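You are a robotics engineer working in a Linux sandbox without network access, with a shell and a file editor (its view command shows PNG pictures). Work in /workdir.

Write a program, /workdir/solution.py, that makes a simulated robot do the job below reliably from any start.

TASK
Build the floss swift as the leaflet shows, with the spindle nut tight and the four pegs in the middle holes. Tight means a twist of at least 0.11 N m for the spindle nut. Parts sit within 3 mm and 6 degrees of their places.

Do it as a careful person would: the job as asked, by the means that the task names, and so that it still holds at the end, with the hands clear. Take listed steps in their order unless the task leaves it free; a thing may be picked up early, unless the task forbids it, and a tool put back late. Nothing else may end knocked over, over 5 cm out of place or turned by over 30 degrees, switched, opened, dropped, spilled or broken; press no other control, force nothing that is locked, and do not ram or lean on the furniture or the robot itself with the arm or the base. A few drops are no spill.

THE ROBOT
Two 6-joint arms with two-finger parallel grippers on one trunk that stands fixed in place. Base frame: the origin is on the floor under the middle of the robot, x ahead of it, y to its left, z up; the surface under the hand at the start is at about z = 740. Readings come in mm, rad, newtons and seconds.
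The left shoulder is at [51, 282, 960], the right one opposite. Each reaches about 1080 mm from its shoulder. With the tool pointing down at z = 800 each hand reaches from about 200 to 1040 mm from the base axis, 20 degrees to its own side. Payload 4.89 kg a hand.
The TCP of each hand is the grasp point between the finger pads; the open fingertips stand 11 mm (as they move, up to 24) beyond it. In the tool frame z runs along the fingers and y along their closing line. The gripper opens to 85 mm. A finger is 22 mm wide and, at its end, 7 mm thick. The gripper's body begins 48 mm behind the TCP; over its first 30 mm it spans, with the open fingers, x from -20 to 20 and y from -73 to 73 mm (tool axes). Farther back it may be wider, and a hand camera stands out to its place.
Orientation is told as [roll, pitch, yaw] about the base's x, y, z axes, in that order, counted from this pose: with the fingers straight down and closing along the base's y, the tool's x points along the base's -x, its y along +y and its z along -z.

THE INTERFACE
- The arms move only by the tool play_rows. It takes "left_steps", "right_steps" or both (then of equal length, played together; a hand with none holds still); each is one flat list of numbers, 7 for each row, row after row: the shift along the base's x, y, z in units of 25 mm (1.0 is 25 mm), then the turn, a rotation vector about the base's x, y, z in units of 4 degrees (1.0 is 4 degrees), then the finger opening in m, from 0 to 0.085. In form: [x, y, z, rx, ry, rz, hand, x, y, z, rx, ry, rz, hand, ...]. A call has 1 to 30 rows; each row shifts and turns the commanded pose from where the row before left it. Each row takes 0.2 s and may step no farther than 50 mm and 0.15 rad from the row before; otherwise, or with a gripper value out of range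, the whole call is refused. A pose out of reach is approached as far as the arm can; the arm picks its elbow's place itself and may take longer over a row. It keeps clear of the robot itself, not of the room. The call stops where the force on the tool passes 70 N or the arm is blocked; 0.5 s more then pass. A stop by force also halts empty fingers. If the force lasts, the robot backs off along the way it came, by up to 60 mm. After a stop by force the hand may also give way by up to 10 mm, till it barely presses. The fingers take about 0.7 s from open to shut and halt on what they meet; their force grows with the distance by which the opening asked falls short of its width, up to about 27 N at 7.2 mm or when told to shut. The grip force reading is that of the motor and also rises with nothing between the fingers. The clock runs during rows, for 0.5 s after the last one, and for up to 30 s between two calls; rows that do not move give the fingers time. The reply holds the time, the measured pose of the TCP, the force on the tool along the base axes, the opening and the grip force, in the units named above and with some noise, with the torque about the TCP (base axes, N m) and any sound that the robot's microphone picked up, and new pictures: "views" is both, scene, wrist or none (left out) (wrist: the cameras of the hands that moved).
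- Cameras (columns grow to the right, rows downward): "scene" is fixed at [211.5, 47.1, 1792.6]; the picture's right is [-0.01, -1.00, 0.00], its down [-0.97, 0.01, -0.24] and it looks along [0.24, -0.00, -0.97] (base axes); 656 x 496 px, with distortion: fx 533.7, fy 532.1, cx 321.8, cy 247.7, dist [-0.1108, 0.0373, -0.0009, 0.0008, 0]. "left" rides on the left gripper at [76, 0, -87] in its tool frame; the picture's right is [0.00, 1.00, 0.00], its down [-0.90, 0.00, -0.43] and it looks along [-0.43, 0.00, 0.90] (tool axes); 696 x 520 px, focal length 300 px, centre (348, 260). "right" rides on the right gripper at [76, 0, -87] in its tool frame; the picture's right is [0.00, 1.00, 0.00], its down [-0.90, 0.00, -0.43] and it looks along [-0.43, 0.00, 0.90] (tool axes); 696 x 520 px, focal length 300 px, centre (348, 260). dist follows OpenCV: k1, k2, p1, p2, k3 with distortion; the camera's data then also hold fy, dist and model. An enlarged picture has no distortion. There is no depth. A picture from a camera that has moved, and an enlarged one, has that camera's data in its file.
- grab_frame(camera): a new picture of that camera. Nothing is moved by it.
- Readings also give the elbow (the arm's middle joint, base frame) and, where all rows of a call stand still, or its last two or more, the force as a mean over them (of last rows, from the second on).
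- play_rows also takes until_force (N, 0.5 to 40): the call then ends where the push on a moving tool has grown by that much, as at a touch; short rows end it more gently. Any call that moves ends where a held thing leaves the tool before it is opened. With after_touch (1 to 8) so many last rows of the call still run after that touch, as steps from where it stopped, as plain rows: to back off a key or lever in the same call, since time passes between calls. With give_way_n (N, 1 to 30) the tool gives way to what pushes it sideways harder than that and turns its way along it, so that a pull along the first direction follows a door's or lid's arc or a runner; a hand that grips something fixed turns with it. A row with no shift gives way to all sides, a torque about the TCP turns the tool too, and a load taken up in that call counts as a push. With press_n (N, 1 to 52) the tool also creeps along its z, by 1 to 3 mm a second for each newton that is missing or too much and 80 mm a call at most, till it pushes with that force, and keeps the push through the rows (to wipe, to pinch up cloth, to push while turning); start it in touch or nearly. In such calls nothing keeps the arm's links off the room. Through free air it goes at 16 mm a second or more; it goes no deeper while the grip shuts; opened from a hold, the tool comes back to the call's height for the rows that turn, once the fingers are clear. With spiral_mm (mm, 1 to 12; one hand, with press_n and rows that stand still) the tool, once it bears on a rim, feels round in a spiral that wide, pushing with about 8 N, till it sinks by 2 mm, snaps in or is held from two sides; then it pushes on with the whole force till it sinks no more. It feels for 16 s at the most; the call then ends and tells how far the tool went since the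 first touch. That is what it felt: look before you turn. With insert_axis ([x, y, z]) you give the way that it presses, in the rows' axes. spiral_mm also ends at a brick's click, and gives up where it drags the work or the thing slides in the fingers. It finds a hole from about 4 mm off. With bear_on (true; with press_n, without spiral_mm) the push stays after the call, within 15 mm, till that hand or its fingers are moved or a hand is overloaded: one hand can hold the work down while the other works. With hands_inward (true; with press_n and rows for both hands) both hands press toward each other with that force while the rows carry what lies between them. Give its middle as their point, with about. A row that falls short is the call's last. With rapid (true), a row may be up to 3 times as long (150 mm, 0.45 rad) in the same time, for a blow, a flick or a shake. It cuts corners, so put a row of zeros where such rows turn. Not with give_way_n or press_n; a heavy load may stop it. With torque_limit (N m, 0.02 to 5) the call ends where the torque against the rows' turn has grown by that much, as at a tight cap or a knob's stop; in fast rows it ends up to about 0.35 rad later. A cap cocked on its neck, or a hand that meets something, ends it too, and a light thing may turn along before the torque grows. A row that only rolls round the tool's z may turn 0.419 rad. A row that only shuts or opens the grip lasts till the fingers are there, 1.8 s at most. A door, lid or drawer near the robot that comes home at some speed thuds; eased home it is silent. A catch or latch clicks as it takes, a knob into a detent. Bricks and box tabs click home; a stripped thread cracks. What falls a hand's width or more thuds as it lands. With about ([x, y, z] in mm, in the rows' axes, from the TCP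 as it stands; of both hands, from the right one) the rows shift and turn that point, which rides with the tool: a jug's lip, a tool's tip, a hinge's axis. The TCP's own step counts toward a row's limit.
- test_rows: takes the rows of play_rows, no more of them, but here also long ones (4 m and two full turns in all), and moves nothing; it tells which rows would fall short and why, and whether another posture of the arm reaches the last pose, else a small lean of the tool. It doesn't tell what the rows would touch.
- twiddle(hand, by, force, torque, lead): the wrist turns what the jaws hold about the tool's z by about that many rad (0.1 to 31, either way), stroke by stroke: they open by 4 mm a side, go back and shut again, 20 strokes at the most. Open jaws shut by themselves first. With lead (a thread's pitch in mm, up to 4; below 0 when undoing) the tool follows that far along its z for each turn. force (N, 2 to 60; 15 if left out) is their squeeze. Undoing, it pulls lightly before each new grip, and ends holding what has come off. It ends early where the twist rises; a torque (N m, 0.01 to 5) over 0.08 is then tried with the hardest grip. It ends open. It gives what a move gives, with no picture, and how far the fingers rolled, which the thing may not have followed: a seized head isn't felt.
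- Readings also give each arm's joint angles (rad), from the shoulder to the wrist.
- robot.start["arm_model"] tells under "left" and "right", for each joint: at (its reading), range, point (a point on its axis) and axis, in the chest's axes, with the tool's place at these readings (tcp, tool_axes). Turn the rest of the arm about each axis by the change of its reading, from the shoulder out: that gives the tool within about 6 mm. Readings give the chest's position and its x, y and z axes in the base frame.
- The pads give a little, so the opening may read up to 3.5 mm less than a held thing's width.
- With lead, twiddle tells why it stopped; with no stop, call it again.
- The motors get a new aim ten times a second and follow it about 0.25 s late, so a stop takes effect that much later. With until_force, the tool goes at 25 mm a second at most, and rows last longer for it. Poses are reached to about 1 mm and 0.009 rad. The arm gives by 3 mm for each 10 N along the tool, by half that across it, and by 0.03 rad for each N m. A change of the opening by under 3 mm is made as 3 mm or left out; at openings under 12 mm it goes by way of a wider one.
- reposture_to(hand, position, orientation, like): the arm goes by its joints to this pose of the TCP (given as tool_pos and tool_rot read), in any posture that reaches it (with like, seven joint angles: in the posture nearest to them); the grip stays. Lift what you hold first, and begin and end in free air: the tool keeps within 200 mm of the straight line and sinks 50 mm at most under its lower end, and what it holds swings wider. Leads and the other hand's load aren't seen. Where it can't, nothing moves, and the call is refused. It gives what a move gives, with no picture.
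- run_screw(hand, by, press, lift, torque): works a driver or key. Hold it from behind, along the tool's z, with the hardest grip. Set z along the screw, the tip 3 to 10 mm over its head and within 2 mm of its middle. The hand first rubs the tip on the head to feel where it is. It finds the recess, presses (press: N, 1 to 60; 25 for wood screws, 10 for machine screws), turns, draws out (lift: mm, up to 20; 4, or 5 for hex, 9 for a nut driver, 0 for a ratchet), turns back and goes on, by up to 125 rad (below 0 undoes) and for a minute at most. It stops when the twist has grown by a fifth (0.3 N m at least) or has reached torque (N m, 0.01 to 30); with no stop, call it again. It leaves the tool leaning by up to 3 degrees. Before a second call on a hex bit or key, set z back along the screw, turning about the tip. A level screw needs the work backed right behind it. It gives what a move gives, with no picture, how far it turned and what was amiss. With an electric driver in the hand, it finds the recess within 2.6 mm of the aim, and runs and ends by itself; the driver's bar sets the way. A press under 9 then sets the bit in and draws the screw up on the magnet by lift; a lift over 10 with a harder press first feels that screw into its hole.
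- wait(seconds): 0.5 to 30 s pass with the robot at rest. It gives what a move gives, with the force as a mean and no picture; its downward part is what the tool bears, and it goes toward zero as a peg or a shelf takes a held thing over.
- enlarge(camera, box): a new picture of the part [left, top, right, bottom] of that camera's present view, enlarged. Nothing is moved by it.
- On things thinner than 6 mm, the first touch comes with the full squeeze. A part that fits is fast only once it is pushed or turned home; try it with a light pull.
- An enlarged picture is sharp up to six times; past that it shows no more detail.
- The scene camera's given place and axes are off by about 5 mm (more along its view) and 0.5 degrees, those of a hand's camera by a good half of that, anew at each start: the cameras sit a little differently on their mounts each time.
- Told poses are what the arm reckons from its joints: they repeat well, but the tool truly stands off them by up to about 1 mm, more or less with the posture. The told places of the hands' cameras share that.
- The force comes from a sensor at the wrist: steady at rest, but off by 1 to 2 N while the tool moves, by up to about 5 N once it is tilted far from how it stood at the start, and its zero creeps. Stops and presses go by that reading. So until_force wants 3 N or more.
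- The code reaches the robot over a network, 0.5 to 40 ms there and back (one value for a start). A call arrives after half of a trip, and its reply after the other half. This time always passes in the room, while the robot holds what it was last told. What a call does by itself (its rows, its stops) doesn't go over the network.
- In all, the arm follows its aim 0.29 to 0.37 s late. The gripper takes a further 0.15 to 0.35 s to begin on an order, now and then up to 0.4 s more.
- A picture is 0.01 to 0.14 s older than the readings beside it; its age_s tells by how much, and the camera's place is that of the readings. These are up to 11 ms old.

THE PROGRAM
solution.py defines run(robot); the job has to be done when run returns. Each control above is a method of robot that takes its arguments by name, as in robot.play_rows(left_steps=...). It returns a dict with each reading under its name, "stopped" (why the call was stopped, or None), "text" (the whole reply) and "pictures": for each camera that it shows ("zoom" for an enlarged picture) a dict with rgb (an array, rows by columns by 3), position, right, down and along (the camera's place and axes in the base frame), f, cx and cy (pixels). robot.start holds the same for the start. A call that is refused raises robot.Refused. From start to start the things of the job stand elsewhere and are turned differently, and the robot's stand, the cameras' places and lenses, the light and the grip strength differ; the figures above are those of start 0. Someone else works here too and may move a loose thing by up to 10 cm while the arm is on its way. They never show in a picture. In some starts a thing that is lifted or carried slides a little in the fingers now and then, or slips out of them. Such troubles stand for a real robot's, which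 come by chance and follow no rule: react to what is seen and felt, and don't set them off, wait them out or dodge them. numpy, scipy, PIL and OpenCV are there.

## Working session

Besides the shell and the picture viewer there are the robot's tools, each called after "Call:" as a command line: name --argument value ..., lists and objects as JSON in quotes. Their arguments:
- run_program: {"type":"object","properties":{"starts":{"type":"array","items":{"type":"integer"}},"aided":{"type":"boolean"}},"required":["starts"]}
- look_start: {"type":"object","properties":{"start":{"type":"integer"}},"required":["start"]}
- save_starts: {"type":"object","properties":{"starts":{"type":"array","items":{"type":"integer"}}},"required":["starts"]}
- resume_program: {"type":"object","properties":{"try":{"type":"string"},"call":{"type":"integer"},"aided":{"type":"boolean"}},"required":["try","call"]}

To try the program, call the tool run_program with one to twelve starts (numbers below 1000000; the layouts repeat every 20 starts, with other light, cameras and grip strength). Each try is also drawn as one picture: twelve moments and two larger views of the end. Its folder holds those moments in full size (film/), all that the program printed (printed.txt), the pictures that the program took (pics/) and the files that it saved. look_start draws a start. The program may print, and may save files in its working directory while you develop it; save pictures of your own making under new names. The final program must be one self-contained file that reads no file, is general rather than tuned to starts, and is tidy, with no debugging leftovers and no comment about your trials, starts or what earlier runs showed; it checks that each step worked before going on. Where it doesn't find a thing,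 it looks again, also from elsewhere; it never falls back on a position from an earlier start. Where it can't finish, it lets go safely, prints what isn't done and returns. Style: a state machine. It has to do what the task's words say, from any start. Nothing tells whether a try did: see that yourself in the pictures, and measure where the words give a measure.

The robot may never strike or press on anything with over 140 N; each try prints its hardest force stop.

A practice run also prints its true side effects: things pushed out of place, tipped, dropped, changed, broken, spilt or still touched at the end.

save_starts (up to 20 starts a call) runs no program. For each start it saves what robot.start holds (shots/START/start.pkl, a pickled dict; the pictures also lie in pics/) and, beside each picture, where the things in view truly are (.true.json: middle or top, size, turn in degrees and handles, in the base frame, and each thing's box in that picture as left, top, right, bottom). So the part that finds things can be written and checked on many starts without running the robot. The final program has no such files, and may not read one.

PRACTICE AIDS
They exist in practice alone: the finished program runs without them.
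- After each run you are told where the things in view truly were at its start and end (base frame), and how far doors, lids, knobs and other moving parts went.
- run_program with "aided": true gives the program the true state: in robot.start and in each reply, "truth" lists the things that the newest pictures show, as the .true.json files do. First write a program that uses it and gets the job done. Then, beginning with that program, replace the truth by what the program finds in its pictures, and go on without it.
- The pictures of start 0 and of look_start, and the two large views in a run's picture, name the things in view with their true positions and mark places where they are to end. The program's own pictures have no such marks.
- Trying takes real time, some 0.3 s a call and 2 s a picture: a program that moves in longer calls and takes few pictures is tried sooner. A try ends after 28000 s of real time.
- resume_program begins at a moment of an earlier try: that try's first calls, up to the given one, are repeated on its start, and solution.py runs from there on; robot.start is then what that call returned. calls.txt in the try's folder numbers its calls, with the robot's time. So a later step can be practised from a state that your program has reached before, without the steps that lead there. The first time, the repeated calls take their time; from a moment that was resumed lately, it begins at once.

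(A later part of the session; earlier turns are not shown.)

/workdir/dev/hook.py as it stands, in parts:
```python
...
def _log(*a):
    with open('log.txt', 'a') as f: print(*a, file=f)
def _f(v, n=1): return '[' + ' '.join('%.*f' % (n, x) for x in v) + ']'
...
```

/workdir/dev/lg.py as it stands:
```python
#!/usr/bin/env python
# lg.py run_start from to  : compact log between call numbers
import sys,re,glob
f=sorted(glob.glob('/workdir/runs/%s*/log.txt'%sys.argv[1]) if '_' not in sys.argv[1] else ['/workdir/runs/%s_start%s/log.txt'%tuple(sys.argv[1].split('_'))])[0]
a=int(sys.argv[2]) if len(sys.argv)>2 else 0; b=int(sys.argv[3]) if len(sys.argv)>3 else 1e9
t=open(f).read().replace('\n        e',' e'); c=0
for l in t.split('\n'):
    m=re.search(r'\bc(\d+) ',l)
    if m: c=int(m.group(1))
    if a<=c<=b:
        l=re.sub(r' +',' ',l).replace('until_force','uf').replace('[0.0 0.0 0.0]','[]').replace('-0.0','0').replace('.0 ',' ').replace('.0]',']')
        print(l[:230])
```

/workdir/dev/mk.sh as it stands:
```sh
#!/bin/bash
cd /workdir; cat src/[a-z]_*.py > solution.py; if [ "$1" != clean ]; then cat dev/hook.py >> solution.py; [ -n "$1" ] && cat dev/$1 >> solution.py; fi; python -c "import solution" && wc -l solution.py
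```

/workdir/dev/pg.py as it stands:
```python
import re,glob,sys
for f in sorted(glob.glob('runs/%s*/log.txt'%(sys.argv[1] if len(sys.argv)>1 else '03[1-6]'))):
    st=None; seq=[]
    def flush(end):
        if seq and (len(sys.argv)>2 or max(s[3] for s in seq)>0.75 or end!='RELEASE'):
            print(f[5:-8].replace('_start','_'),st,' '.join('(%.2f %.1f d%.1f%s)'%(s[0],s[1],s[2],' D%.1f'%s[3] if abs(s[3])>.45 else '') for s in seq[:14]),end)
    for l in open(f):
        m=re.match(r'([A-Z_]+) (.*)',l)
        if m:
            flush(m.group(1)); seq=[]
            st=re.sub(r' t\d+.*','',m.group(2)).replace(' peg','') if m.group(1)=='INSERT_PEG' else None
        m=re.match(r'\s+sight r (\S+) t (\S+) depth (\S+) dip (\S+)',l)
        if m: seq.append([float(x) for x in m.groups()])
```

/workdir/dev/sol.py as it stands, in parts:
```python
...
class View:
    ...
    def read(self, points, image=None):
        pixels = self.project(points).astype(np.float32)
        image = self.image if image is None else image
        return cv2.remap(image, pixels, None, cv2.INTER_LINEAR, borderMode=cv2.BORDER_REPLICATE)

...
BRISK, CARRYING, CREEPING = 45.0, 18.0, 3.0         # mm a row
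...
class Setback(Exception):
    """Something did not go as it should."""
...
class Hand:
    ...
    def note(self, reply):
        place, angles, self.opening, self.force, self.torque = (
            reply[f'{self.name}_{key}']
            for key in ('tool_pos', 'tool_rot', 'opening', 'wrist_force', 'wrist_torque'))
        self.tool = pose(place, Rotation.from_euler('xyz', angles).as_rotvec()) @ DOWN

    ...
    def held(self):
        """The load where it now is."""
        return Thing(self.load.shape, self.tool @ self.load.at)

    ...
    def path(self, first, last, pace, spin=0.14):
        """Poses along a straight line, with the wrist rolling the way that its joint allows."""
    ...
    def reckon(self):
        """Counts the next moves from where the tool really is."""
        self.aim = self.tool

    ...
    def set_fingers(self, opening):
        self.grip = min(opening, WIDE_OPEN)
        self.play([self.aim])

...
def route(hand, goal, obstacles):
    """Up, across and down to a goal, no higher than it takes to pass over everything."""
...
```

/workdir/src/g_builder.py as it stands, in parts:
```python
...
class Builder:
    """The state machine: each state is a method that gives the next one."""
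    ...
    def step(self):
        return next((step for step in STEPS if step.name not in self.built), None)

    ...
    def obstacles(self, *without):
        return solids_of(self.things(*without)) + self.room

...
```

Call:
run_program --starts '[200,201,202,203,204,205,206,207,208,209]' --aided true

```text
start 200: the program ran to its end; ended at 545 s after 478 calls; force stops 0; side effects: none; picture: runs/039_start200/film.png
truly, at the start (base frame, mm): cross foot middle [495.0, 295.0, 758.0], turned 0.0 degrees; wooden hub middle [538.0, -267.0, 764.0], turned -32.0 degrees; nylon washer middle [490.0, -175.0, 760.0], turned -90.0 degrees; nylon washer middle [570.0, -175.0, 760.0], turned -90.0 degrees; swift arm middle [503.0, 365.0, 757.0], turned 0.0 degrees; swift arm middle [503.0, 430.0, 757.0], turned 0.0 degrees; swift peg middle [405.0, -95.0, 790.0], turned -90.0 degrees; swift peg middle [465.0, -95.0, 790.0], turned -90.0 degrees; swift peg middle [525.0, -95.0, 790.0], turned -90.0 degrees; swift peg middle [585.0, -95.0, 790.0], turned -90.0 degrees; spindle nut middle [391.0, -141.0, 756.0], turned -129.0 degrees; swift leaflet middle [819.0, 166.0, 873.0], turned -85.0 degrees; spindle foot middle [500.0, 100.0, 791.0], turned -90.0 degrees; floss swift board middle [495.0, 100.0, 752.0], turned -90.0 degrees
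truly, at the end (base frame, mm): cross foot middle [500.0, 100.0, 758.0], turned -1.0 degrees; wooden hub middle [500.0, 100.0, 782.0], turned -33.0 degrees; nylon washer middle [499.0, 100.0, 820.0], turned -89.0 degrees; swift arm middle [499.0, 100.0, 810.0], turned 89.0 degrees; swift arm middle [500.0, 100.0, 810.0], turned -1.0 degrees; swift peg middle [401.0, 102.0, 843.0], turned -2.0 degrees; swift peg middle [501.0, 198.0, 843.0], turned -91.0 degrees; swift peg middle [498.0, 2.0, 843.0], turned -91.0 degrees; swift peg middle [598.0, 97.0, 843.0], turned -1.0 degrees; spindle nut middle [500.0, 100.0, 831.0], turned -177.0 degrees; folded teal t-shirt middle [540.0, -625.0, 771.0], turned -89.0 degrees; folded teal t-shirt middle [550.0, -621.0, 750.0], turned -91.0 degrees
cross foot: the cross foot is not where it was expected
The floss swift is built.

start 201: the program ran to its end; ended at 560 s after 466 calls; force stops 0; side effects: none; picture: runs/039_start201/film.png
truly, at the start (base frame, mm): cross foot middle [495.0, 245.0, 758.0], turned 0.0 degrees; wooden hub middle [466.0, -316.0, 764.0], turned -83.0 degrees; nylon washer middle [490.0, -225.0, 760.0], turned -90.0 degrees; nylon washer middle [570.0, -225.0, 760.0], turned -90.0 degrees; swift arm middle [503.0, 315.0, 757.0], turned 0.0 degrees; swift arm middle [503.0, 380.0, 757.0], turned 0.0 degrees; swift peg middle [405.0, -145.0, 790.0], turned -90.0 degrees; swift peg middle [465.0, -145.0, 790.0], turned -90.0 degrees; swift peg middle [525.0, -145.0, 790.0], turned -90.0 degrees; swift peg middle [585.0, -145.0, 790.0], turned -90.0 degrees; spindle nut middle [391.0, -345.0, 747.0], turned 63.0 degrees; spindle foot middle [500.0, 50.0, 791.0], turned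 -90.0 degrees; floss swift board middle [495.0, 50.0, 752.0], turned -90.0 degrees; swift leaflet middle [815.0, 101.0, 873.0], turned -76.0 degrees; teal t-shirt middle [915.0, -506.0, 768.0], its own corners (two of the hem, then the upper outer ends) [[852.0, -488.0, 742.0], [881.0, -575.0, 742.0], [911.0, -602.0, 741.0], [871.0, -424.0, 741.0]], the middle of its top edge [1015.0, -527.0, 742.0], 20% lying open
truly, at the end (base frame, mm): cross foot middle [501.0, 50.0, 758.0], turned -1.0 degrees; wooden hub middle [502.0, 50.0, 782.0], turned -87.0 degrees; nylon washer middle [501.0, 50.0, 820.0], turned -92.0 degrees; swift arm middle [501.0, 50.0, 810.0], turned 89.0 degrees; swift arm middle [501.0, 50.0, 810.0], turned -1.0 degrees; swift peg middle [403.0, 52.0, 843.0], turned -1.0 degrees; swift peg middle [503.0, 148.0, 843.0], turned -91.0 degrees; swift peg middle [499.0, -48.0, 843.0], turned -91.0 degrees; swift peg middle [599.0, 48.0, 843.0], turned -1.0 degrees; spindle nut middle [501.0, 50.0, 831.0], turned -14.0 degrees; folded teal t-shirt middle [540.0, -675.0, 771.0], turned -89.0 degrees; folded teal t-shirt middle [550.0, -671.0, 750.0], turned -91.0 degrees
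The floss swift is built.

start 202: the program ran to its end; ended at 512 s after 417 calls; force stops 0; side effects: none; picture: runs/039_start202/film.png
truly, at the start (base frame, mm): cross foot middle [395.0, 295.0, 758.0], turned 0.0 degrees; wooden hub middle [425.0, -232.0, 764.0], turned -17.0 degrees; nylon washer middle [390.0, -175.0, 760.0], turned -90.0 degrees; nylon washer middle [470.0, -175.0, 760.0], turned -90.0 degrees; swift arm middle [403.0, 365.0, 757.0], turned 0.0 degrees; swift arm middle [403.0, 430.0, 757.0], turned 0.0 degrees; swift peg middle [305.0, -95.0, 790.0], turned -90.0 degrees; swift peg middle [365.0, -95.0, 790.0], turned -90.0 degrees; swift peg middle [425.0, -95.0, 790.0], turned -90.0 degrees; swift peg middle [485.0, -95.0, 790.0], turned -90.0 degrees; spindle nut middle [333.0, -177.0, 756.0], turned 54.0 degrees; swift leaflet middle [734.0, 79.0, 873.0], turned -81.0 degrees; spindle foot middle [400.0, 100.0, 791.0], turned -90.0 degrees; floss swift board middle [395.0, 100.0, 752.0], turned -90.0 degrees
truly, at the end (base frame, mm): cross foot middle [401.0, 100.0, 758.0], turned 0.0 degrees; wooden hub middle [401.0, 100.0, 782.0], turned -18.0 degrees; nylon washer middle [401.0, 100.0, 820.0], turned -90.0 degrees; swift arm middle [401.0, 100.0, 810.0], turned 89.0 degrees; swift arm middle [401.0, 100.0, 810.0], turned -1.0 degrees; swift peg middle [303.0, 102.0, 843.0], turned -1.0 degrees; swift peg middle [402.0, 198.0, 843.0], turned -91.0 degrees; swift peg middle [400.0, 2.0, 843.0], turned -90.0 degrees; swift peg middle [499.0, 98.0, 843.0], turned -1.0 degrees; spindle nut middle [401.0, 100.0, 831.0], turned 56.0 degrees; folded teal t-shirt middle [440.0, -625.0, 771.0], turned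 -89.0 degrees; folded teal t-shirt middle [450.0, -621.0, 750.0], turned -91.0 degrees
The floss swift is built.

start 203: the program ran to its end; ended at 578 s after 494 calls; force stops 0; side effects: none; picture: runs/039_start203/film.png
truly, at the start (base frame, mm): cross foot middle [545.0, 195.0, 758.0], turned 0.0 degrees; wooden hub middle [488.0, -389.0, 759.0], turned 83.0 degrees; nylon washer middle [540.0, -275.0, 760.0], turned -90.0 degrees; nylon washer middle [620.0, -275.0, 760.0], turned -90.0 degrees; swift arm middle [553.0, 265.0, 757.0], turned 0.0 degrees; swift arm middle [553.0, 330.0, 757.0], turned 0.0 degrees; swift peg middle [455.0, -195.0, 790.0], turned -90.0 degrees; swift peg middle [515.0, -195.0, 790.0], turned -90.0 degrees; swift peg middle [575.0, -195.0, 790.0], turned -90.0 degrees; swift peg middle [635.0, -195.0, 790.0], turned -90.0 degrees; spindle nut middle [395.0, -254.0, 756.0], turned 48.0 degrees; spindle foot middle [550.0, 0.0, 791.0], turned -90.0 degrees; floss swift board middle [545.0, 0.0, 752.0], turned -90.0 degrees; swift leaflet middle [873.0, -25.0, 873.0], turned -106.0 degrees
truly, at the end (base frame, mm): cross foot middle [550.0, 0.0, 758.0], turned -2.0 degrees; wooden hub middle [550.0, 0.0, 782.0], turned 160.0 degrees; nylon washer middle [550.0, 0.0, 820.0], turned -91.0 degrees; swift arm middle [550.0, 0.0, 810.0], turned -92.0 degrees; swift arm middle [550.0, 0.0, 810.0], turned -2.0 degrees; swift peg middle [553.0, 98.0, 843.0], turned -92.0 degrees; swift peg middle [452.0, 3.0, 843.0], turned -5.0 degrees; swift peg middle [648.0, -4.0, 843.0], turned -2.0 degrees; swift peg middle [547.0, -98.0, 843.0], turned -87.0 degrees; spindle nut middle [550.0, 0.0, 831.0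], turned 46.0 degrees; folded teal t-shirt middle [590.0, -724.0, 771.0], turned -89.0 degrees; folded teal t-shirt middle [600.0, -720.0, 750.0], turned -91.0 degrees
The floss swift is built.

start 204: the program ran to its end; ended at 567 s after 465 calls; force stops 0; side effects: none; picture: runs/039_start204/film.png
truly, at the start (base frame, mm): cross foot middle [545.0, 195.0, 758.0], turned 0.0 degrees; wooden hub middle [477.0, -387.0, 760.0], turned 73.0 degrees; nylon washer middle [540.0, -275.0, 760.0], turned -90.0 degrees; nylon washer middle [620.0, -275.0, 760.0], turned -90.0 degrees; swift arm middle [553.0, 265.0, 757.0], turned 0.0 degrees; swift arm middle [553.0, 330.0, 757.0], turned 0.0 degrees; swift peg middle [455.0, -195.0, 790.0], turned -90.0 degrees; swift peg middle [515.0, -195.0, 790.0], turned -90.0 degrees; swift peg middle [575.0, -195.0, 790.0], turned -90.0 degrees; swift peg middle [635.0, -195.0, 790.0], turned -90.0 degrees; spindle nut middle [397.0, -278.0, 756.0], turned 171.0 degrees; spindle foot middle [550.0, 0.0, 791.0], turned -90.0 degrees; floss swift board middle [545.0, 0.0, 752.0], turned -90.0 degrees; folded teal t-shirt middle [590.0, -725.0, 771.0], turned -89.0 degrees; folded teal t-shirt middle [600.0, -721.0, 750.0], turned -91.0 degrees; teal t-shirt middle [965.0, -556.0, 768.0], its own corners (two of the hem, then the upper outer ends) [[902.0, -538.0, 742.0], [931.0, -625.0, 742.0], [961.0, -652.0, 741.0], [921.0, -474.0, 741.0]], the middle of its top edge [1065.0, -577.0, 742.0], 20% lying open
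truly, at the end (base frame, mm): cross foot middle [551.0, -1.0, 758.0], turned -1.0 degrees; wooden hub middle [551.0, -1.0, 782.0], turned 161.0 degrees; nylon washer middle [551.0, -1.0, 820.0], turned -88.0 degrees; swift arm middle [551.0, -1.0, 810.0], turned -90.0 degrees; swift arm middle [551.0, -1.0, 810.0], turned 1.0 degrees; swift peg middle [453.0, -2.0, 843.0], turned 0.0 degrees; swift peg middle [551.0, 97.0, 843.0], turned -90.0 degrees; swift peg middle [551.0, -99.0, 843.0], turned -90.0 degrees; swift peg middle [649.0, 0.0, 843.0], turned -179.0 degrees; spindle nut middle [551.0, -1.0, 831.0], turned 172.0 degrees; folded teal t-shirt middle [590.0, -725.0, 771.0], turned -89.0 degrees; folded teal t-shirt middle [600.0, -721.0, 750.0], turned -91.0 degrees
The floss swift is built.

start 205: the program ran to its end; ended at 606 s after 505 calls; force stops 0; side effects: none; picture: runs/039_start205/film.png
truly, at the start (base frame, mm): cross foot middle [595.0, 295.0, 758.0], turned 0.0 degrees; wooden hub middle [465.0, -155.0, 764.0], turned -143.0 degrees; nylon washer middle [590.0, -175.0, 760.0], turned -90.0 degrees; nylon washer middle [670.0, -175.0, 760.0], turned -90.0 degrees; swift arm middle [603.0, 365.0, 757.0], turned 0.0 degrees; swift arm middle [603.0, 430.0, 757.0], turned 0.0 degrees; swift peg middle [505.0, -95.0, 790.0], turned -90.0 degrees; swift peg middle [565.0, -95.0, 790.0], turned -90.0 degrees; swift peg middle [625.0, -95.0, 790.0], turned -90.0 degrees; swift peg middle [685.0, -95.0, 790.0], turned -90.0 degrees; spindle nut middle [455.0, -277.0, 751.0], turned 6.0 degrees; spindle foot middle [600.0, 100.0, 791.0], turned -90.0 degrees; floss swift board middle [595.0, 100.0, 752.0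], turned -90.0 degrees
truly, at the end (base frame, mm): cross foot middle [601.0, 101.0, 758.0], turned 0.0 degrees; wooden hub middle [601.0, 101.0, 782.0], turned -146.0 degrees; nylon washer middle [601.0, 101.0, 820.0], turned -90.0 degrees; swift arm middle [601.0, 101.0, 810.0], turned -90.0 degrees; swift arm middle [601.0, 101.0, 810.0], turned 0.0 degrees; swift peg middle [503.0, 101.0, 843.0], turned -179.0 degrees; swift peg middle [601.0, 199.0, 843.0], turned -90.0 degrees; swift peg middle [601.0, 2.0, 843.0], turned -90.0 degrees; swift peg middle [699.0, 100.0, 843.0], turned -180.0 degrees; spindle nut middle [601.0, 101.0, 831.0], turned 104.0 degrees; folded teal t-shirt middle [640.0, -625.0, 771.0], turned -89.0 degrees; folded teal t-shirt middle [650.0, -621.0, 750.0], turned -91.0 degrees
hub: stopped in row 7 (right hand): the held thing left the tool; the commanded pose is now the measured one
The floss swift is built.

start 206: the program ran to its end; ended at 527 s after 434 calls; force stops 0; side effects: none; picture: runs/039_start206/film.png
truly, at the start (base frame, mm): cross foot middle [545.0, 145.0, 758.0], turned 0.0 degrees; wooden hub middle [501.0, -386.0, 764.0], turned -48.0 degrees; nylon washer middle [540.0, -325.0, 760.0], turned -90.0 degrees; nylon washer middle [620.0, -325.0, 760.0], turned -90.0 degrees; swift arm middle [553.0, 215.0, 757.0], turned 0.0 degrees; swift arm middle [553.0, 280.0, 757.0], turned 0.0 degrees; swift peg middle [455.0, -245.0, 790.0], turned -90.0 degrees; swift peg middle [515.0, -245.0, 790.0], turned -90.0 degrees; swift peg middle [575.0, -245.0, 790.0], turned -90.0 degrees; swift peg middle [635.0, -245.0, 790.0], turned -90.0 degrees; spindle nut middle [414.0,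 -441.0, 747.0], turned 166.0 degrees; spindle foot middle [550.0, -50.0, 791.0], turned -90.0 degrees; floss swift board middle [545.0, -50.0, 752.0], turned -90.0 degrees; folded teal t-shirt middle [590.0, -775.0, 771.0], turned -89.0 degrees; swift leaflet middle [881.0, -63.0, 873.0], turned -96.0 degrees
truly, at the end (base frame, mm): cross foot middle [551.0, -50.0, 758.0], turned 0.0 degrees; wooden hub middle [551.0, -50.0, 782.0], turned -50.0 degrees; nylon washer middle [551.0, -50.0, 820.0], turned -91.0 degrees; swift arm middle [552.0, -50.0, 810.0], turned -91.0 degrees; swift arm middle [551.0, -50.0, 810.0], turned -1.0 degrees; swift peg middle [453.0, -49.0, 843.0], turned -1.0 degrees; swift peg middle [552.0, 48.0, 843.0], turned -91.0 degrees; swift peg middle [551.0, -148.0, 843.0], turned -90.0 degrees; swift peg middle [650.0, -52.0, 843.0], turned 0.0 degrees; spindle nut middle [551.0, -50.0, 831.0], turned 97.0 degrees; folded teal t-shirt middle [590.0, -775.0, 771.0], turned -89.0 degrees; folded teal t-shirt middle [600.0, -771.0, 750.0], turned -91.0 degrees
The floss swift is built.

start 207: the program ran to its end; ended at 532 s after 459 calls; force stops 0; side effects: none; picture: runs/039_start207/film.png
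truly, at the start (base frame, mm): cross foot middle [595.0, 145.0, 758.0], turned 0.0 degrees; wooden hub middle [761.0, -342.0, 761.0], turned -101.0 degrees; nylon washer middle [590.0, -325.0, 760.0], turned -90.0 degrees; nylon washer middle [670.0, -325.0, 760.0], turned -90.0 degrees; swift arm middle [603.0, 215.0, 757.0], turned 0.0 degrees; swift arm middle [603.0, 280.0, 757.0], turned 0.0 degrees; swift peg middle [505.0, -245.0, 790.0], turned -90.0 degrees; swift peg middle [565.0, -245.0, 790.0], turned -90.0 degrees; swift peg middle [625.0, -245.0, 790.0], turned -90.0 degrees; swift peg middle [685.0, -245.0, 790.0], turned -90.0 degrees; spindle nut middle [520.0, -400.0, 756.0], turned 81.0 degrees; spindle foot middle [600.0, -50.0, 791.0], turned -90.0 degrees; floss swift board middle [595.0, -50.0, 752.0], turned -90.0 degrees; swift leaflet middle [907.0, 16.0, 873.0], turned -80.0 degrees
truly, at the end (base frame, mm): cross foot middle [601.0, -49.0, 758.0], turned -4.0 degrees; wooden hub middle [601.0, -49.0, 782.0], turned -106.0 degrees; nylon washer middle [601.0, -49.0, 820.0], turned -93.0 degrees; swift arm middle [601.0, -49.0, 810.0], turned 87.0 degrees; swift arm middle [601.0, -49.0, 810.0], turned -3.0 degrees; swift peg middle [503.0, -44.0, 843.0], turned -3.0 degrees; swift peg middle [606.0, 49.0, 843.0], turned -77.0 degrees; swift peg middle [595.0, -147.0, 843.0], turned -94.0 degrees; swift peg middle [699.0, -54.0, 843.0], turned -2.0 degrees; spindle nut middle [601.0, -49.0, 831.0], turned 74.0 degrees; folded teal t-shirt middle [640.0, -774.0, 771.0], turned -89.0 degrees; folded teal t-shirt middle [650.0, -770.0, 750.0], turned -91.0 degrees
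The floss swift is built.

start 208: the program ran to its end; ended at 576 s after 491 calls; force stops 0; side effects: none; picture: runs/039_start208/film.png
truly, at the start (base frame, mm): cross foot middle [545.0, 245.0, 758.0], turned 0.0 degrees; wooden hub middle [556.0, -309.0, 764.0], turned -90.0 degrees; nylon washer middle [540.0, -225.0, 760.0], turned -90.0 degrees; nylon washer middle [620.0, -225.0, 760.0], turned -90.0 degrees; swift arm middle [553.0, 315.0, 757.0], turned 0.0 degrees; swift arm middle [553.0, 380.0, 757.0], turned 0.0 degrees; swift peg middle [455.0, -145.0, 790.0], turned -90.0 degrees; swift peg middle [515.0, -145.0, 790.0], turned -90.0 degrees; swift peg middle [575.0, -145.0, 790.0], turned -90.0 degrees; swift peg middle [635.0, -145.0, 790.0], turned -90.0 degrees; spindle nut middle [452.0, -328.0, 751.0], turned -46.0 degrees; spindle foot middle [550.0, 50.0, 791.0], turned -90.0 degrees; floss swift board middle [545.0, 50.0, 752.0], turned -90.0 degrees; swift leaflet middle [866.0, 179.0, 873.0], turned -102.0 degrees; folded teal t-shirt middle [590.0, -674.0, 771.0], turned -89.0 degrees; folded teal t-shirt middle [600.0, -670.0, 750.0], turned -91.0 degrees
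truly, at the end (base frame, mm): cross foot middle [551.0, 50.0, 758.0], turned -2.0 degrees; wooden hub middle [551.0, 50.0, 782.0], turned -99.0 degrees; nylon washer middle [551.0, 50.0, 820.0], turned -92.0 degrees; swift arm middle [550.0, 50.0, 810.0], turned -92.0 degrees; swift arm middle [550.0, 50.0, 810.0], turned -2.0 degrees; swift peg middle [452.0, 53.0, 843.0], turned -2.0 degrees; swift peg middle [553.0, 148.0, 843.0], turned -92.0 degrees; swift peg middle [547.0, -48.0, 843.0], turned -92.0 degrees; swift peg middle [649.0, 47.0, 843.0], turned -1.0 degrees; spindle nut middle [551.0, 50.0, 831.0], turned 32.0 degrees; folded teal t-shirt middle [590.0, -674.0, 771.0], turned -89.0 degrees; folded teal t-shirt middle [600.0, -670.0, 750.0], turned -91.0 degrees
The floss swift is built.

start 209: the program ran to its end; ended at 529 s after 451 calls; force stops 0; side effects: none; picture: runs/039_start209/film.png
truly, at the start (base frame, mm): cross foot middle [445.0, 245.0, 758.0], turned 0.0 degrees; wooden hub middle [594.0, -231.0, 764.0], turned -92.0 degrees; nylon washer middle [440.0, -225.0, 760.0], turned -90.0 degrees; nylon washer middle [520.0, -225.0, 760.0], turned -90.0 degrees; swift arm middle [453.0, 315.0, 757.0], turned 0.0 degrees; swift arm middle [453.0, 380.0, 757.0], turned 0.0 degrees; swift peg middle [355.0, -145.0, 790.0], turned -90.0 degrees; swift peg middle [415.0, -145.0, 790.0], turned -90.0 degrees; swift peg middle [475.0, -145.0, 790.0], turned -90.0 degrees; swift peg middle [535.0, -145.0, 790.0], turned -90.0 degrees; spindle nut middle [373.0, -296.0, 756.0], turned 141.0 degrees; swift leaflet middle [765.0, 90.0, 873.0], turned -98.0 degrees; teal t-shirt middle [865.0, -506.0, 768.0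], its own corners (two of the hem, then the upper outer ends) [[802.0, -487.0, 742.0], [831.0, -575.0, 742.0], [861.0, -602.0, 741.0], [821.0, -423.0, 741.0]], the middle of its top edge [965.0, -527.0, 742.0], 20% lying open; spindle foot middle [450.0, 50.0, 791.0], turned -90.0 degrees; floss swift board middle [445.0, 50.0, 752.0], turned -90.0 degrees
truly, at the end (base frame, mm): cross foot middle [451.0, 50.0, 758.0], turned -1.0 degrees; wooden hub middle [451.0, 50.0, 782.0], turned -93.0 degrees; nylon washer middle [451.0, 50.0, 820.0], turned -92.0 degrees; swift arm middle [451.0, 50.0, 810.0], turned -91.0 degrees; swift arm middle [451.0, 50.0, 810.0], turned -1.0 degrees; swift peg middle [353.0, 51.0, 843.0], turned -1.0 degrees; swift peg middle [453.0, 148.0, 843.0], turned -90.0 degrees; swift peg middle [449.0, -48.0, 843.0], turned -91.0 degrees; swift peg middle [549.0, 48.0, 843.0], turned -1.0 degrees; spindle nut middle [451.0, 50.0, 831.0], turned 147.0 degrees; folded teal t-shirt middle [490.0, -674.0, 771.0], turned -89.0 degrees; folded teal t-shirt middle [500.0, -670.0, 750.0], turned -91.0 degrees
The floss swift is built.
```

```bash
cd /workdir; python dev/pg.py 039; python dev/pg.py 039 all | awk '{n=gsub(/\(/,"(")-1; s+=n; c++} END {print s/c, c}'; python dev/pg.py 039 all | head -12; cat > dev/tq.py <<'E'
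import re,glob,sys
for f in sorted(glob.glob('runs/%s*/log.txt'%sys.argv[1])):
    t=open(f).read()
    for m in re.finditer(r'^TIGHTEN.*?\n(?=[A-Z])',t,re.S|re.M):
        z=[float(x) for x in re.findall(r'Tz (\S+)',m.group(0))]; g=re.findall(r' g (\S+)',m.group(0))
        print(f[5:-8],'g',max(map(float,g)),' '.join('%d'%round(100*x) for x in z))
E
python dev/tq.py 039; python dev/tq.py 036; python dev/lg.py 039_200 0 40 | cut -c1-170 | head -40
```

```text
6.775 40
039_200 (first) c282 (0.30 -0.0 d-4.2) (0.30 0.1 d1.1) (0.20 -0.1 d1.4) (0.15 -0.3 d3.4) (0.18 0.0 d6.2) (0.19 -0.1 d9.4) (0.10 0.0 d14.2 D0.5) RELEASE
039_200 (second) c334 (0.13 -0.5 d-3.9) (0.22 -0.6 d0.8) (0.18 -0.0 d3.7) (0.21 -0.0 d5.9) (0.21 -0.0 d10.2) (0.21 0.0 d13.4) RELEASE
039_200 (third) c381 (-0.05 0.4 d-4.3) (0.12 0.1 d0.7) (0.11 -0.3 d3.8) (0.10 -0.2 d5.9) (0.02 -0.1 d9.8) (-0.07 -0.2 d14.0) RELEASE
039_200 (fourth) c425 (0.17 0.1 d-3.8) (0.61 0.1 d0.6) (0.55 0.3 d0.3) (-0.05 0.4 d1.3) (0.12 -0.4 d1.1) (0.06 0.2 d4.4) (0.08 0.2 d5.4) (0.09 0.2 d9.7) (0.06 0.2 d13.9) RELEASE
039_201 (first) c298 (-0.30 0.3 d-3.9) (0.61 -0.2 d1.1) (0.20 -0.1 d0.4) (0.09 -0.3 d3.5) (0.05 -0.2 d6.3) (0.04 -0.2 d10.1) (0.16 -0.1 d14.0) RELEASE
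039_201 (second) c349 (0.01 0.4 d-3.6) (0.02 0.3 d0.5) (0.06 0.5 d3.6) (0.07 0.4 d6.9) (0.09 0.4 d9.6) (0.11 0.5 d13.9) RELEASE
039_201 (third) c392 (-0.21 -0.4 d-4.3) (0.28 -0.2 d0.4) (0.27 -0.2 d3.2) (0.28 -0.1 d6.2) (0.27 -0.2 d10.1) (0.25 -0.1 d13.9) RELEASE
039_201 (fourth) c439 (-0.15 -0.2 d-3.7) (0.14 -0.1 d1.9) (0.14 0.2 d3.2) (0.18 0.2 d6.5) (0.21 0.2 d9.7) (0.21 0.3 d13.4) RELEASE
039_202 (first) c278 (-0.10 0.6 d-4.0) (0.08 -0.5 d0.6) (0.01 -0.5 d3.7) (-0.03 -0.4 d5.6) (-0.03 -0.4 d10.5) (-0.13 -0.4 d13.6) RELEASE
039_202 (second) c316 (0.09 0.1 d-4.2) (0.11 -0.0 d0.8) (0.05 0.2 d3.5) (0.04 -0.0 d6.2) (0.09 0.1 d9.4) (0.04 0.1 d14.2) RELEASE
039_202 (third) c352 (0.10 0.0 d-3.8) (0.19 0.0 d0.5) (0.22 -0.2 d3.8) (0.25 -0.1 d5.8) (0.17 -0.1 d9.8) (0.20 -0.2 d13.8) RELEASE
039_202 (fourth) c391 (0.01 -0.1 d-4.3) (0.00 0.1 d1.2) (0.05 0.2 d3.2) (0.07 0.1 d6.4) (0.05 0.2 d9.4) (-0.00 0.3 d14.4) RELEASE
039_start200 g 41.4 -1 -2 -3 -2 -2 0 1 -1 0 -1 0 1 4 6 8 12 16 16 23 10
039_start201 g 26.5 -1 -2 -1 -1 -1 2 1 1 1 0 -1 3 6 10 7 12 16 18 17 18 20 0
039_start202 g 42.1 -1 0 0 -1 0 2 2 2 2 2 1 4 7 8 13 16 19 19 23 13
039_start203 g 41.3 -1 -1 -2 -1 -1 0 2 1 2 0 1 5 6 10 8 7 13 17 16 18 21 1
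039_start204 g 38.2 -1 -1 -2 -1 -1 3 2 4 1 1 2 4 6 6 10 14 16 20 20 12
039_start205 g 40.3 -2 0 -1 -1 -2 4 3 2 1 3 2 3 6 7 6 14 14 20 20 11
039_start206 g 22.2 1 2 1 1 1 4 4 3 4 6 5 4 7 11 13 16 17 21 22 1
039_start207 g 37.3 -1 -2 -1 -1 0 1 2 2 1 -3 1 3 6 9 10 13 15 18 18 20 9 16 21 24 1
039_start208 g 23.3 -3 -2 -2 -1 -2 2 2 1 2 1 5 4 2 7 8 13 15 16 19 19 -2
039_start209 g 22.3 -1 -1 -1 -1 -1 1 2 1 2 2 1 3 6 4 1 8 9 14 15 19 19 -2
036_start0 g 27.3 -2 -1 -3 -3 -2 1 0 2 0 0 1 5 6 7 8 11 14 16 17 17 8
036_start1 g 38.2 1 2 2 2 2 4 5 4 5 3 4 4 8 10 15 18 20 20 25 19 8 15 23 4
036_start12 g 30.7 2 2 2 2 2 4 5 4 3 4 4 6 7 12 14 18 20 23 21 13
036_start14 g 42.3 0 0 1 6 4 1 3 3 4 2 2 5 9 12 13 16 21 22 23 29 5
036_start18 g 39.2 0 2 0 3 3 2 4 2 3 3 1 5 8 10 13 18 20 21 24 25 9
036_start19 g 27.5 0 -2 -2 -1 -3 1 1 0 1 1 2 4 6 8 5 10 14 16 18 19 -2
036_start3 g 22.3 0 0 0 1 1 3 3 2 2 2 3 4 8 7 8 11 11 15 18 18 18 19 17 16 13 0 0 0 -1 1 1 16 8 11 11 14 21 18 17 15 13 19 0
036_start5 g 26.2 2 4 2 3 3 6 7 3 1 4 3 6 8 12 12 14 18 19 22 21 23 18 17 3
LOCATE (cross foot) c0 t0 wall 0
 c1 t2.2 l n8 [499.5 220.2 1100.2] [0 0 0.1] F [-0.1 0.3 0] Tz 02 o 85 g 0 e [-0.5 0.2 0.2] [0 0 0.1]
 c2 t4.4 r n8 [499.8 -179.9 1100.1] [0 -0.1 0] F [0.2 -0.1 0.7] Tz 03 o 85 g 0 e [-0.2 0.1 0.1] [0 -0.1 0]
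 search v [7, 8] 1 0.9s board[494 -94 757]0
SURVEY (cross foot) c8 t4 wall 10
 c9 t7.4 l n4 [459.2 320.9 1019.6] [-0.1 0 0.1] F [0.2 -0.3 0.2] Tz 01 o 85 g 0.1 e [-0.1 0.4 -0.4] [-0.1 0 0.1]
 c10 t8.8 r n4 [458.5 -118.9 1019.4] [] F [-0.1 0.1 0.1] Tz 0.00 o 85 g 0 e [-0.8 0.6 -0.6] []
 search v [11, 12] 1 0.6s spindle f[500 100 757]0
 search v [11, 12] 11 4.9s cross foo[494 295 757]179 arm[502 430 756]179 arm[502 365 756]0 hub[538 -267 763]1 washer[489 -175 763]15 washer[573 -176 755]25 spindle n[391 
CHOOSE (cross foot) c12 t9 wall 27
 c13 t16.1 r n6 [413.5 -329.6 1039.8] [0.1 -0.1 0] F [0.1 0.1 0.1] Tz 03 o 85 g 0.1 e [-0.8 -0.1 -0.2] [0.1 -0.1 0]
APPROACH (cross foot) c13 t16 wall 32
 c14 t18.1 l n7 [533.9 250.2 815.5] [0 0.1 0.1] F [0.2 0.3 -0.2] Tz 0.01 o 62.3 g 0.2 e [-0.4 0.1 -0.4] [0 0.1 -0.1]
 m1 cross foot v [15] merit 0.47 seen 94 [492.7 282.5 754.5] tilt [5.4 -0.5] dn yaw -0.7 d [-1.4 -12.5 -2.4] err [55.7 1.5 -3.5] 0.07s
 search v [16] 1 0.3s
SETBACK the cross foot is not where it was expected
RECOVER (cross foot) c16 t18 wall 37
 c18 t21.6 l n7 [533.8 250.3 919] [0 0 0.1] F [-0.3 0.2 -0.1] Tz 01 o 62.3 g 0.1 e [-0.5 0.2 0] [0 0 -0.1]
SURVEY (cross foot) c18 t22 wall 40
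 c19 t23.2 l n5 [459 320.7 1019.5] [-0.1 -0.1 0.1] F [0 -0.2 0.1] Tz 02 o 85 g 0.1 e [-0.3 0.2 -0.5] [-0.1 -0.1 0.1]
 c20 t25.1 r n6 [458.8 -118.8 1019.4] [] F [0.1 -0.2 -0.1] Tz 0.00 o 85 g 0 e [-0.5 0.7 -0.6] []
 m2 spindle foot v [21, 22] merit 0.90 seen 576 [500.2 100.1 757.4] tilt [0 0] up yaw 90 d [0.3 0.2 0.5] err [0.2 0.1 -0.6] 0.53s
 search v [21, 22] 11 4.5s cross foo[437 281 757]179 arm[503 430 756]179 arm[503 365 756]0 hub[538 -268 762]0 washer[489 -175 763]15 washer[570 -175 760]7 spindle n[391 -
CHOOSE (cross foot) c22 t25 wall 49
 c23 t32 r n6 [413.5 -329.4 1039.6] [0.1 0 0] F [0.3 0.8 0.2] Tz 02 o 85 g 0.1 e [-0.8 0.1 -0.4] [0.1 0 0]
APPROACH (cross foot) c23 t32 wall 54
 c24 t33.9 l n6 [475.9 235.8 815.3] [0.1 0.1 -0.4] F [-0.1 0.9 0.2] Tz 0.01 o 62.3 g 0 e [-0.3 0.4 -0.6] [0.1 0.1 0.2]
 m3 cross foot v [25] merit 0.82 seen 93 [437 282.2 756.3] tilt [0.5 -0.1] dn yaw -0.7 d [0.2 1.3 -0.6] err [0 1.2 -1.7] 0.06s
 choice ('cost 0 room 5.0', '[472.9 281.6 772.3]', 'yaw 0 pitch 0 open 62') 0.03s
 c27 t35.6 l n5 [472.5 282.3 810] [0.6 0 -0.5] F [0.3 -0.1 -0.3] Tz 01 o 62.3 g 0.1 e [-0.4 0.7 -0.3] [0 0.1 0.2]
 m4 cross foot v [25, 28] merit 0.88 seen 206 [436.8 281.8 757.1] tilt [0.5 0.1] dn yaw -0.7 d [-0.2 -0.4 0.8] err [-0.2 0.8 -0.9] 0.12s
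 choice ('cost 0 room 5.0', '[472.8 281.3 773]', 'yaw 0 pitch 0 open 62') 0.02s
PICK (cross foot) c29 t36 wall 59
 c30 t37.5 l n6 [473 281.1 799.6] [0.6 -0.1 -1] F [0.1 0.1 0.1] Tz 01 o 62.3 g 0.1 e [0.2 -0.2 0.6] [0.1 -0.2 -0.3]
 c31 t39.9 l n9 [473.2 281.1 772.5] [0.6 -0.1 -1] F [-0.2 0.4 -0.1] Tz 0.00 o 62.3 g 0 uf e [0.4 -0.2 0] [0.1 -0.2 -0.3]
 c32 t41.9 l n1 [473.2 281.2 772.5] [0.6 -0.1 -1] F [-0.3 0 -0.2] Tz 01 o 39.9 g 40.1 e [0.4 -0.1 0] [0.1 -0.2 -0.3]
 c33 t43.5 l n5 [473.2 281.1 796.9] [0.6 -0.1 -1] F [0 0.2 -0.9] Tz 04 o 39.9 g 40.5 e [0.4 -0.2 -0.6] [0.1 -0.2 -0.3]
ALIGN (cross foot) c33 t44 wall 69
 choice ('cost 0 room 5.0', '[536.6 99.9 773.6]', 'yaw 0 pitch 0 open 52') 0.02s
 c35 t47.9 l n19 [536.9 61.4 868.3] [0 -0.4 -0.4] F [0.2 0.2 -1.3] Tz 03 o 39.9 g 40.7 e [0.5 -0.5 -0.6] [-0.1 -0.2 -0.1]
```

```bash
cd /workdir; cat dev/x_drop2.py; grep -ho 'heard.*' runs/03[4-9]*/log.txt | sed 's/ e .*//' | sort | uniq -c; grep -B3 -h 'left the tool' runs/0[23]*/log.txt | grep -c SETBACK; for f in runs/0[23]*/printed.txt; do grep -H 'left the tool\|slipped' $f | cut -c1-90; done; rm -rf runs/00* runs/01[0-2]* runs/02*/v*.pkl runs/02*/pics 2>/dev/null; du -sh runs
```

```text
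ORDER = 'upper'
if ORDER == 'upper':
    STEPS[-4:] = [Step(s.name, PEG, t.base, t.seat) for s, t in zip(STEPS[-4:], STEPS[-2:] + STEPS[-4:-2])]
    PEG_STEPS = STEPS[-4:]
def _ins(self):
    hand, goal, hole = self.hand, self.choice.tool, self.entry()
    for k in range(4):
        hand.feel(raised(goal, self.depth - 3.5), 3.0)
        d = self.dip(hole)
        print(self.step.name, 'dip %.1f' % d)
        if d < 0.8: return self.release
        hand.move(raised(hand.aim, 12), pace=1.5)
        return self.align
Builder.insert_peg = _ins
def _go(b):
    hand = b.hand
    state = b.align
    while True:
        if state == b.release:
            step = b.step
            hand.load = None
            for k in range(4):
                hand.set_fingers(hand.opening + 4)
                hand.play([hand.aim] * 3)
                v = [hand.look()]
                arm = b.built[step.base]
                was = arm.at
                b.refit_arm(step.base, v, 40)
                part = Thing(PEG, b.seat(step))
                pf = match(v, PEG, [raised(part.at, r) for r in (0, 4, 8, 12)], 3.0, (1, 1, 3, 3, 3, 3), b.obstacles())
                print(step.name, k, 'arm', _f(np.degrees(turn_between(was, arm.at))), 'peg %.2f' % pf.merit, _f(pf.at[:3, 3] - part.place))
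                if pf.merit < .45: return
                hand.set_fingers(hand.opening + 8)
                hand.move(attitude(carry(part.at, (16 + fingertip(18.6)) * Z), yaw_of(hand.aim)), pace=4.0)
                if k < 3:
                    hand.set_fingers(0)
                    hand.move(raised(hand.aim, 10), pace=2.0)
        state = state()
        if state == b.true_up: break
      3 heard: thud
12
runs/024_start0/printed.txt:fourth peg: stopped in row 12 (right hand): the held thing lef
runs/024_start1/printed.txt:cross foot: stopped in row 5 (left hand): the held thing left 
runs/024_start5/printed.txt:upper arm: stopped in row 5 (left hand): the held thing left t
runs/031_start7/printed.txt:lower arm: stopped in row 5 (left hand): the held thing left t
runs/034_start17/printed.txt:lower arm: stopped in row 4 (left hand): the held thing left 
runs/034_start18/printed.txt:lower arm: stopped in row 9 (left hand): the held thing left 
runs/034_start18/printed.txt:upper washer: stopped in row 8 (right hand): the held thing l
runs/036_start0/printed.txt:hub: stopped in row 11 (right hand): the held thing left the t
runs/036_start1/printed.txt:upper arm: stopped in row 11 (left hand): the held thing left 
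runs/036_start3/printed.txt:second peg: stopped in row 12 (right hand): the held thing lef
runs/038_start18/printed.txt:second peg: stopped in row 8 (left hand): the held thing left
runs/039_start205/printed.txt:hub: stopped in row 7 (right hand): the held thing left the 
8.0G	runs
```

```bash
cd /workdir; rm -rf runs/02[0-9]_* runs/03[0-3]_*; du -sh runs; cat > dev/x_slip.py <<'E'
import os as _os
_rng = np.random.default_rng(int.from_bytes(_os.urandom(4), 'little'))
_P = {'cross foot': .6, 'hub': .35, 'lower washer': .35, 'lower arm': .7, 'upper arm': .7, 'upper washer': .4, 'spindle nut': .5}
_done = set()
_travel = Builder.travel
def _tr(self, hand, goal):
    import sys
    name = self.step and self.step.name
    if hand.load and sys._getframe(1).f_code.co_name == 'align' and name not in _done:
        _done.add(name)
        if _rng.random() < _P.get(name, .35):
            poses = [hand.aim]
            for g in route(hand, goal, self.obstacles()):
                if not np.allclose(g, poses[-1], atol=1e-3): poses += hand.path(poses[-1], g, CARRYING) + [g]
            poses = poses[1:31]
            k = int(_rng.integers(3, max(4, min(len(poses) + 1, 19))))
            rows = hand.rows(poses[:k]); key = list(rows)[0]; r = np.array(rows[key]).reshape(-1, 7)
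            r[-3:, 6] = min(0.085, (hand.opening + 12) / 1000)
            reply = hand.robot.play_rows(**{key: r.ravel().tolist()}); hand.note(reply); hand.reckon()
            _log('TESTDROP', name, k, len(poses), _f(hand.held.place, 0))
            hand.set_fingers(0)
            raise Setback('test drop %d/%d' % (k, len(poses)))
    _travel(self, hand, goal)
Builder.travel = _tr
PATIENCE = 8
E
dev/mk.sh x_slip.py
```

```text
6.2G	runs
1764 solution.py
```

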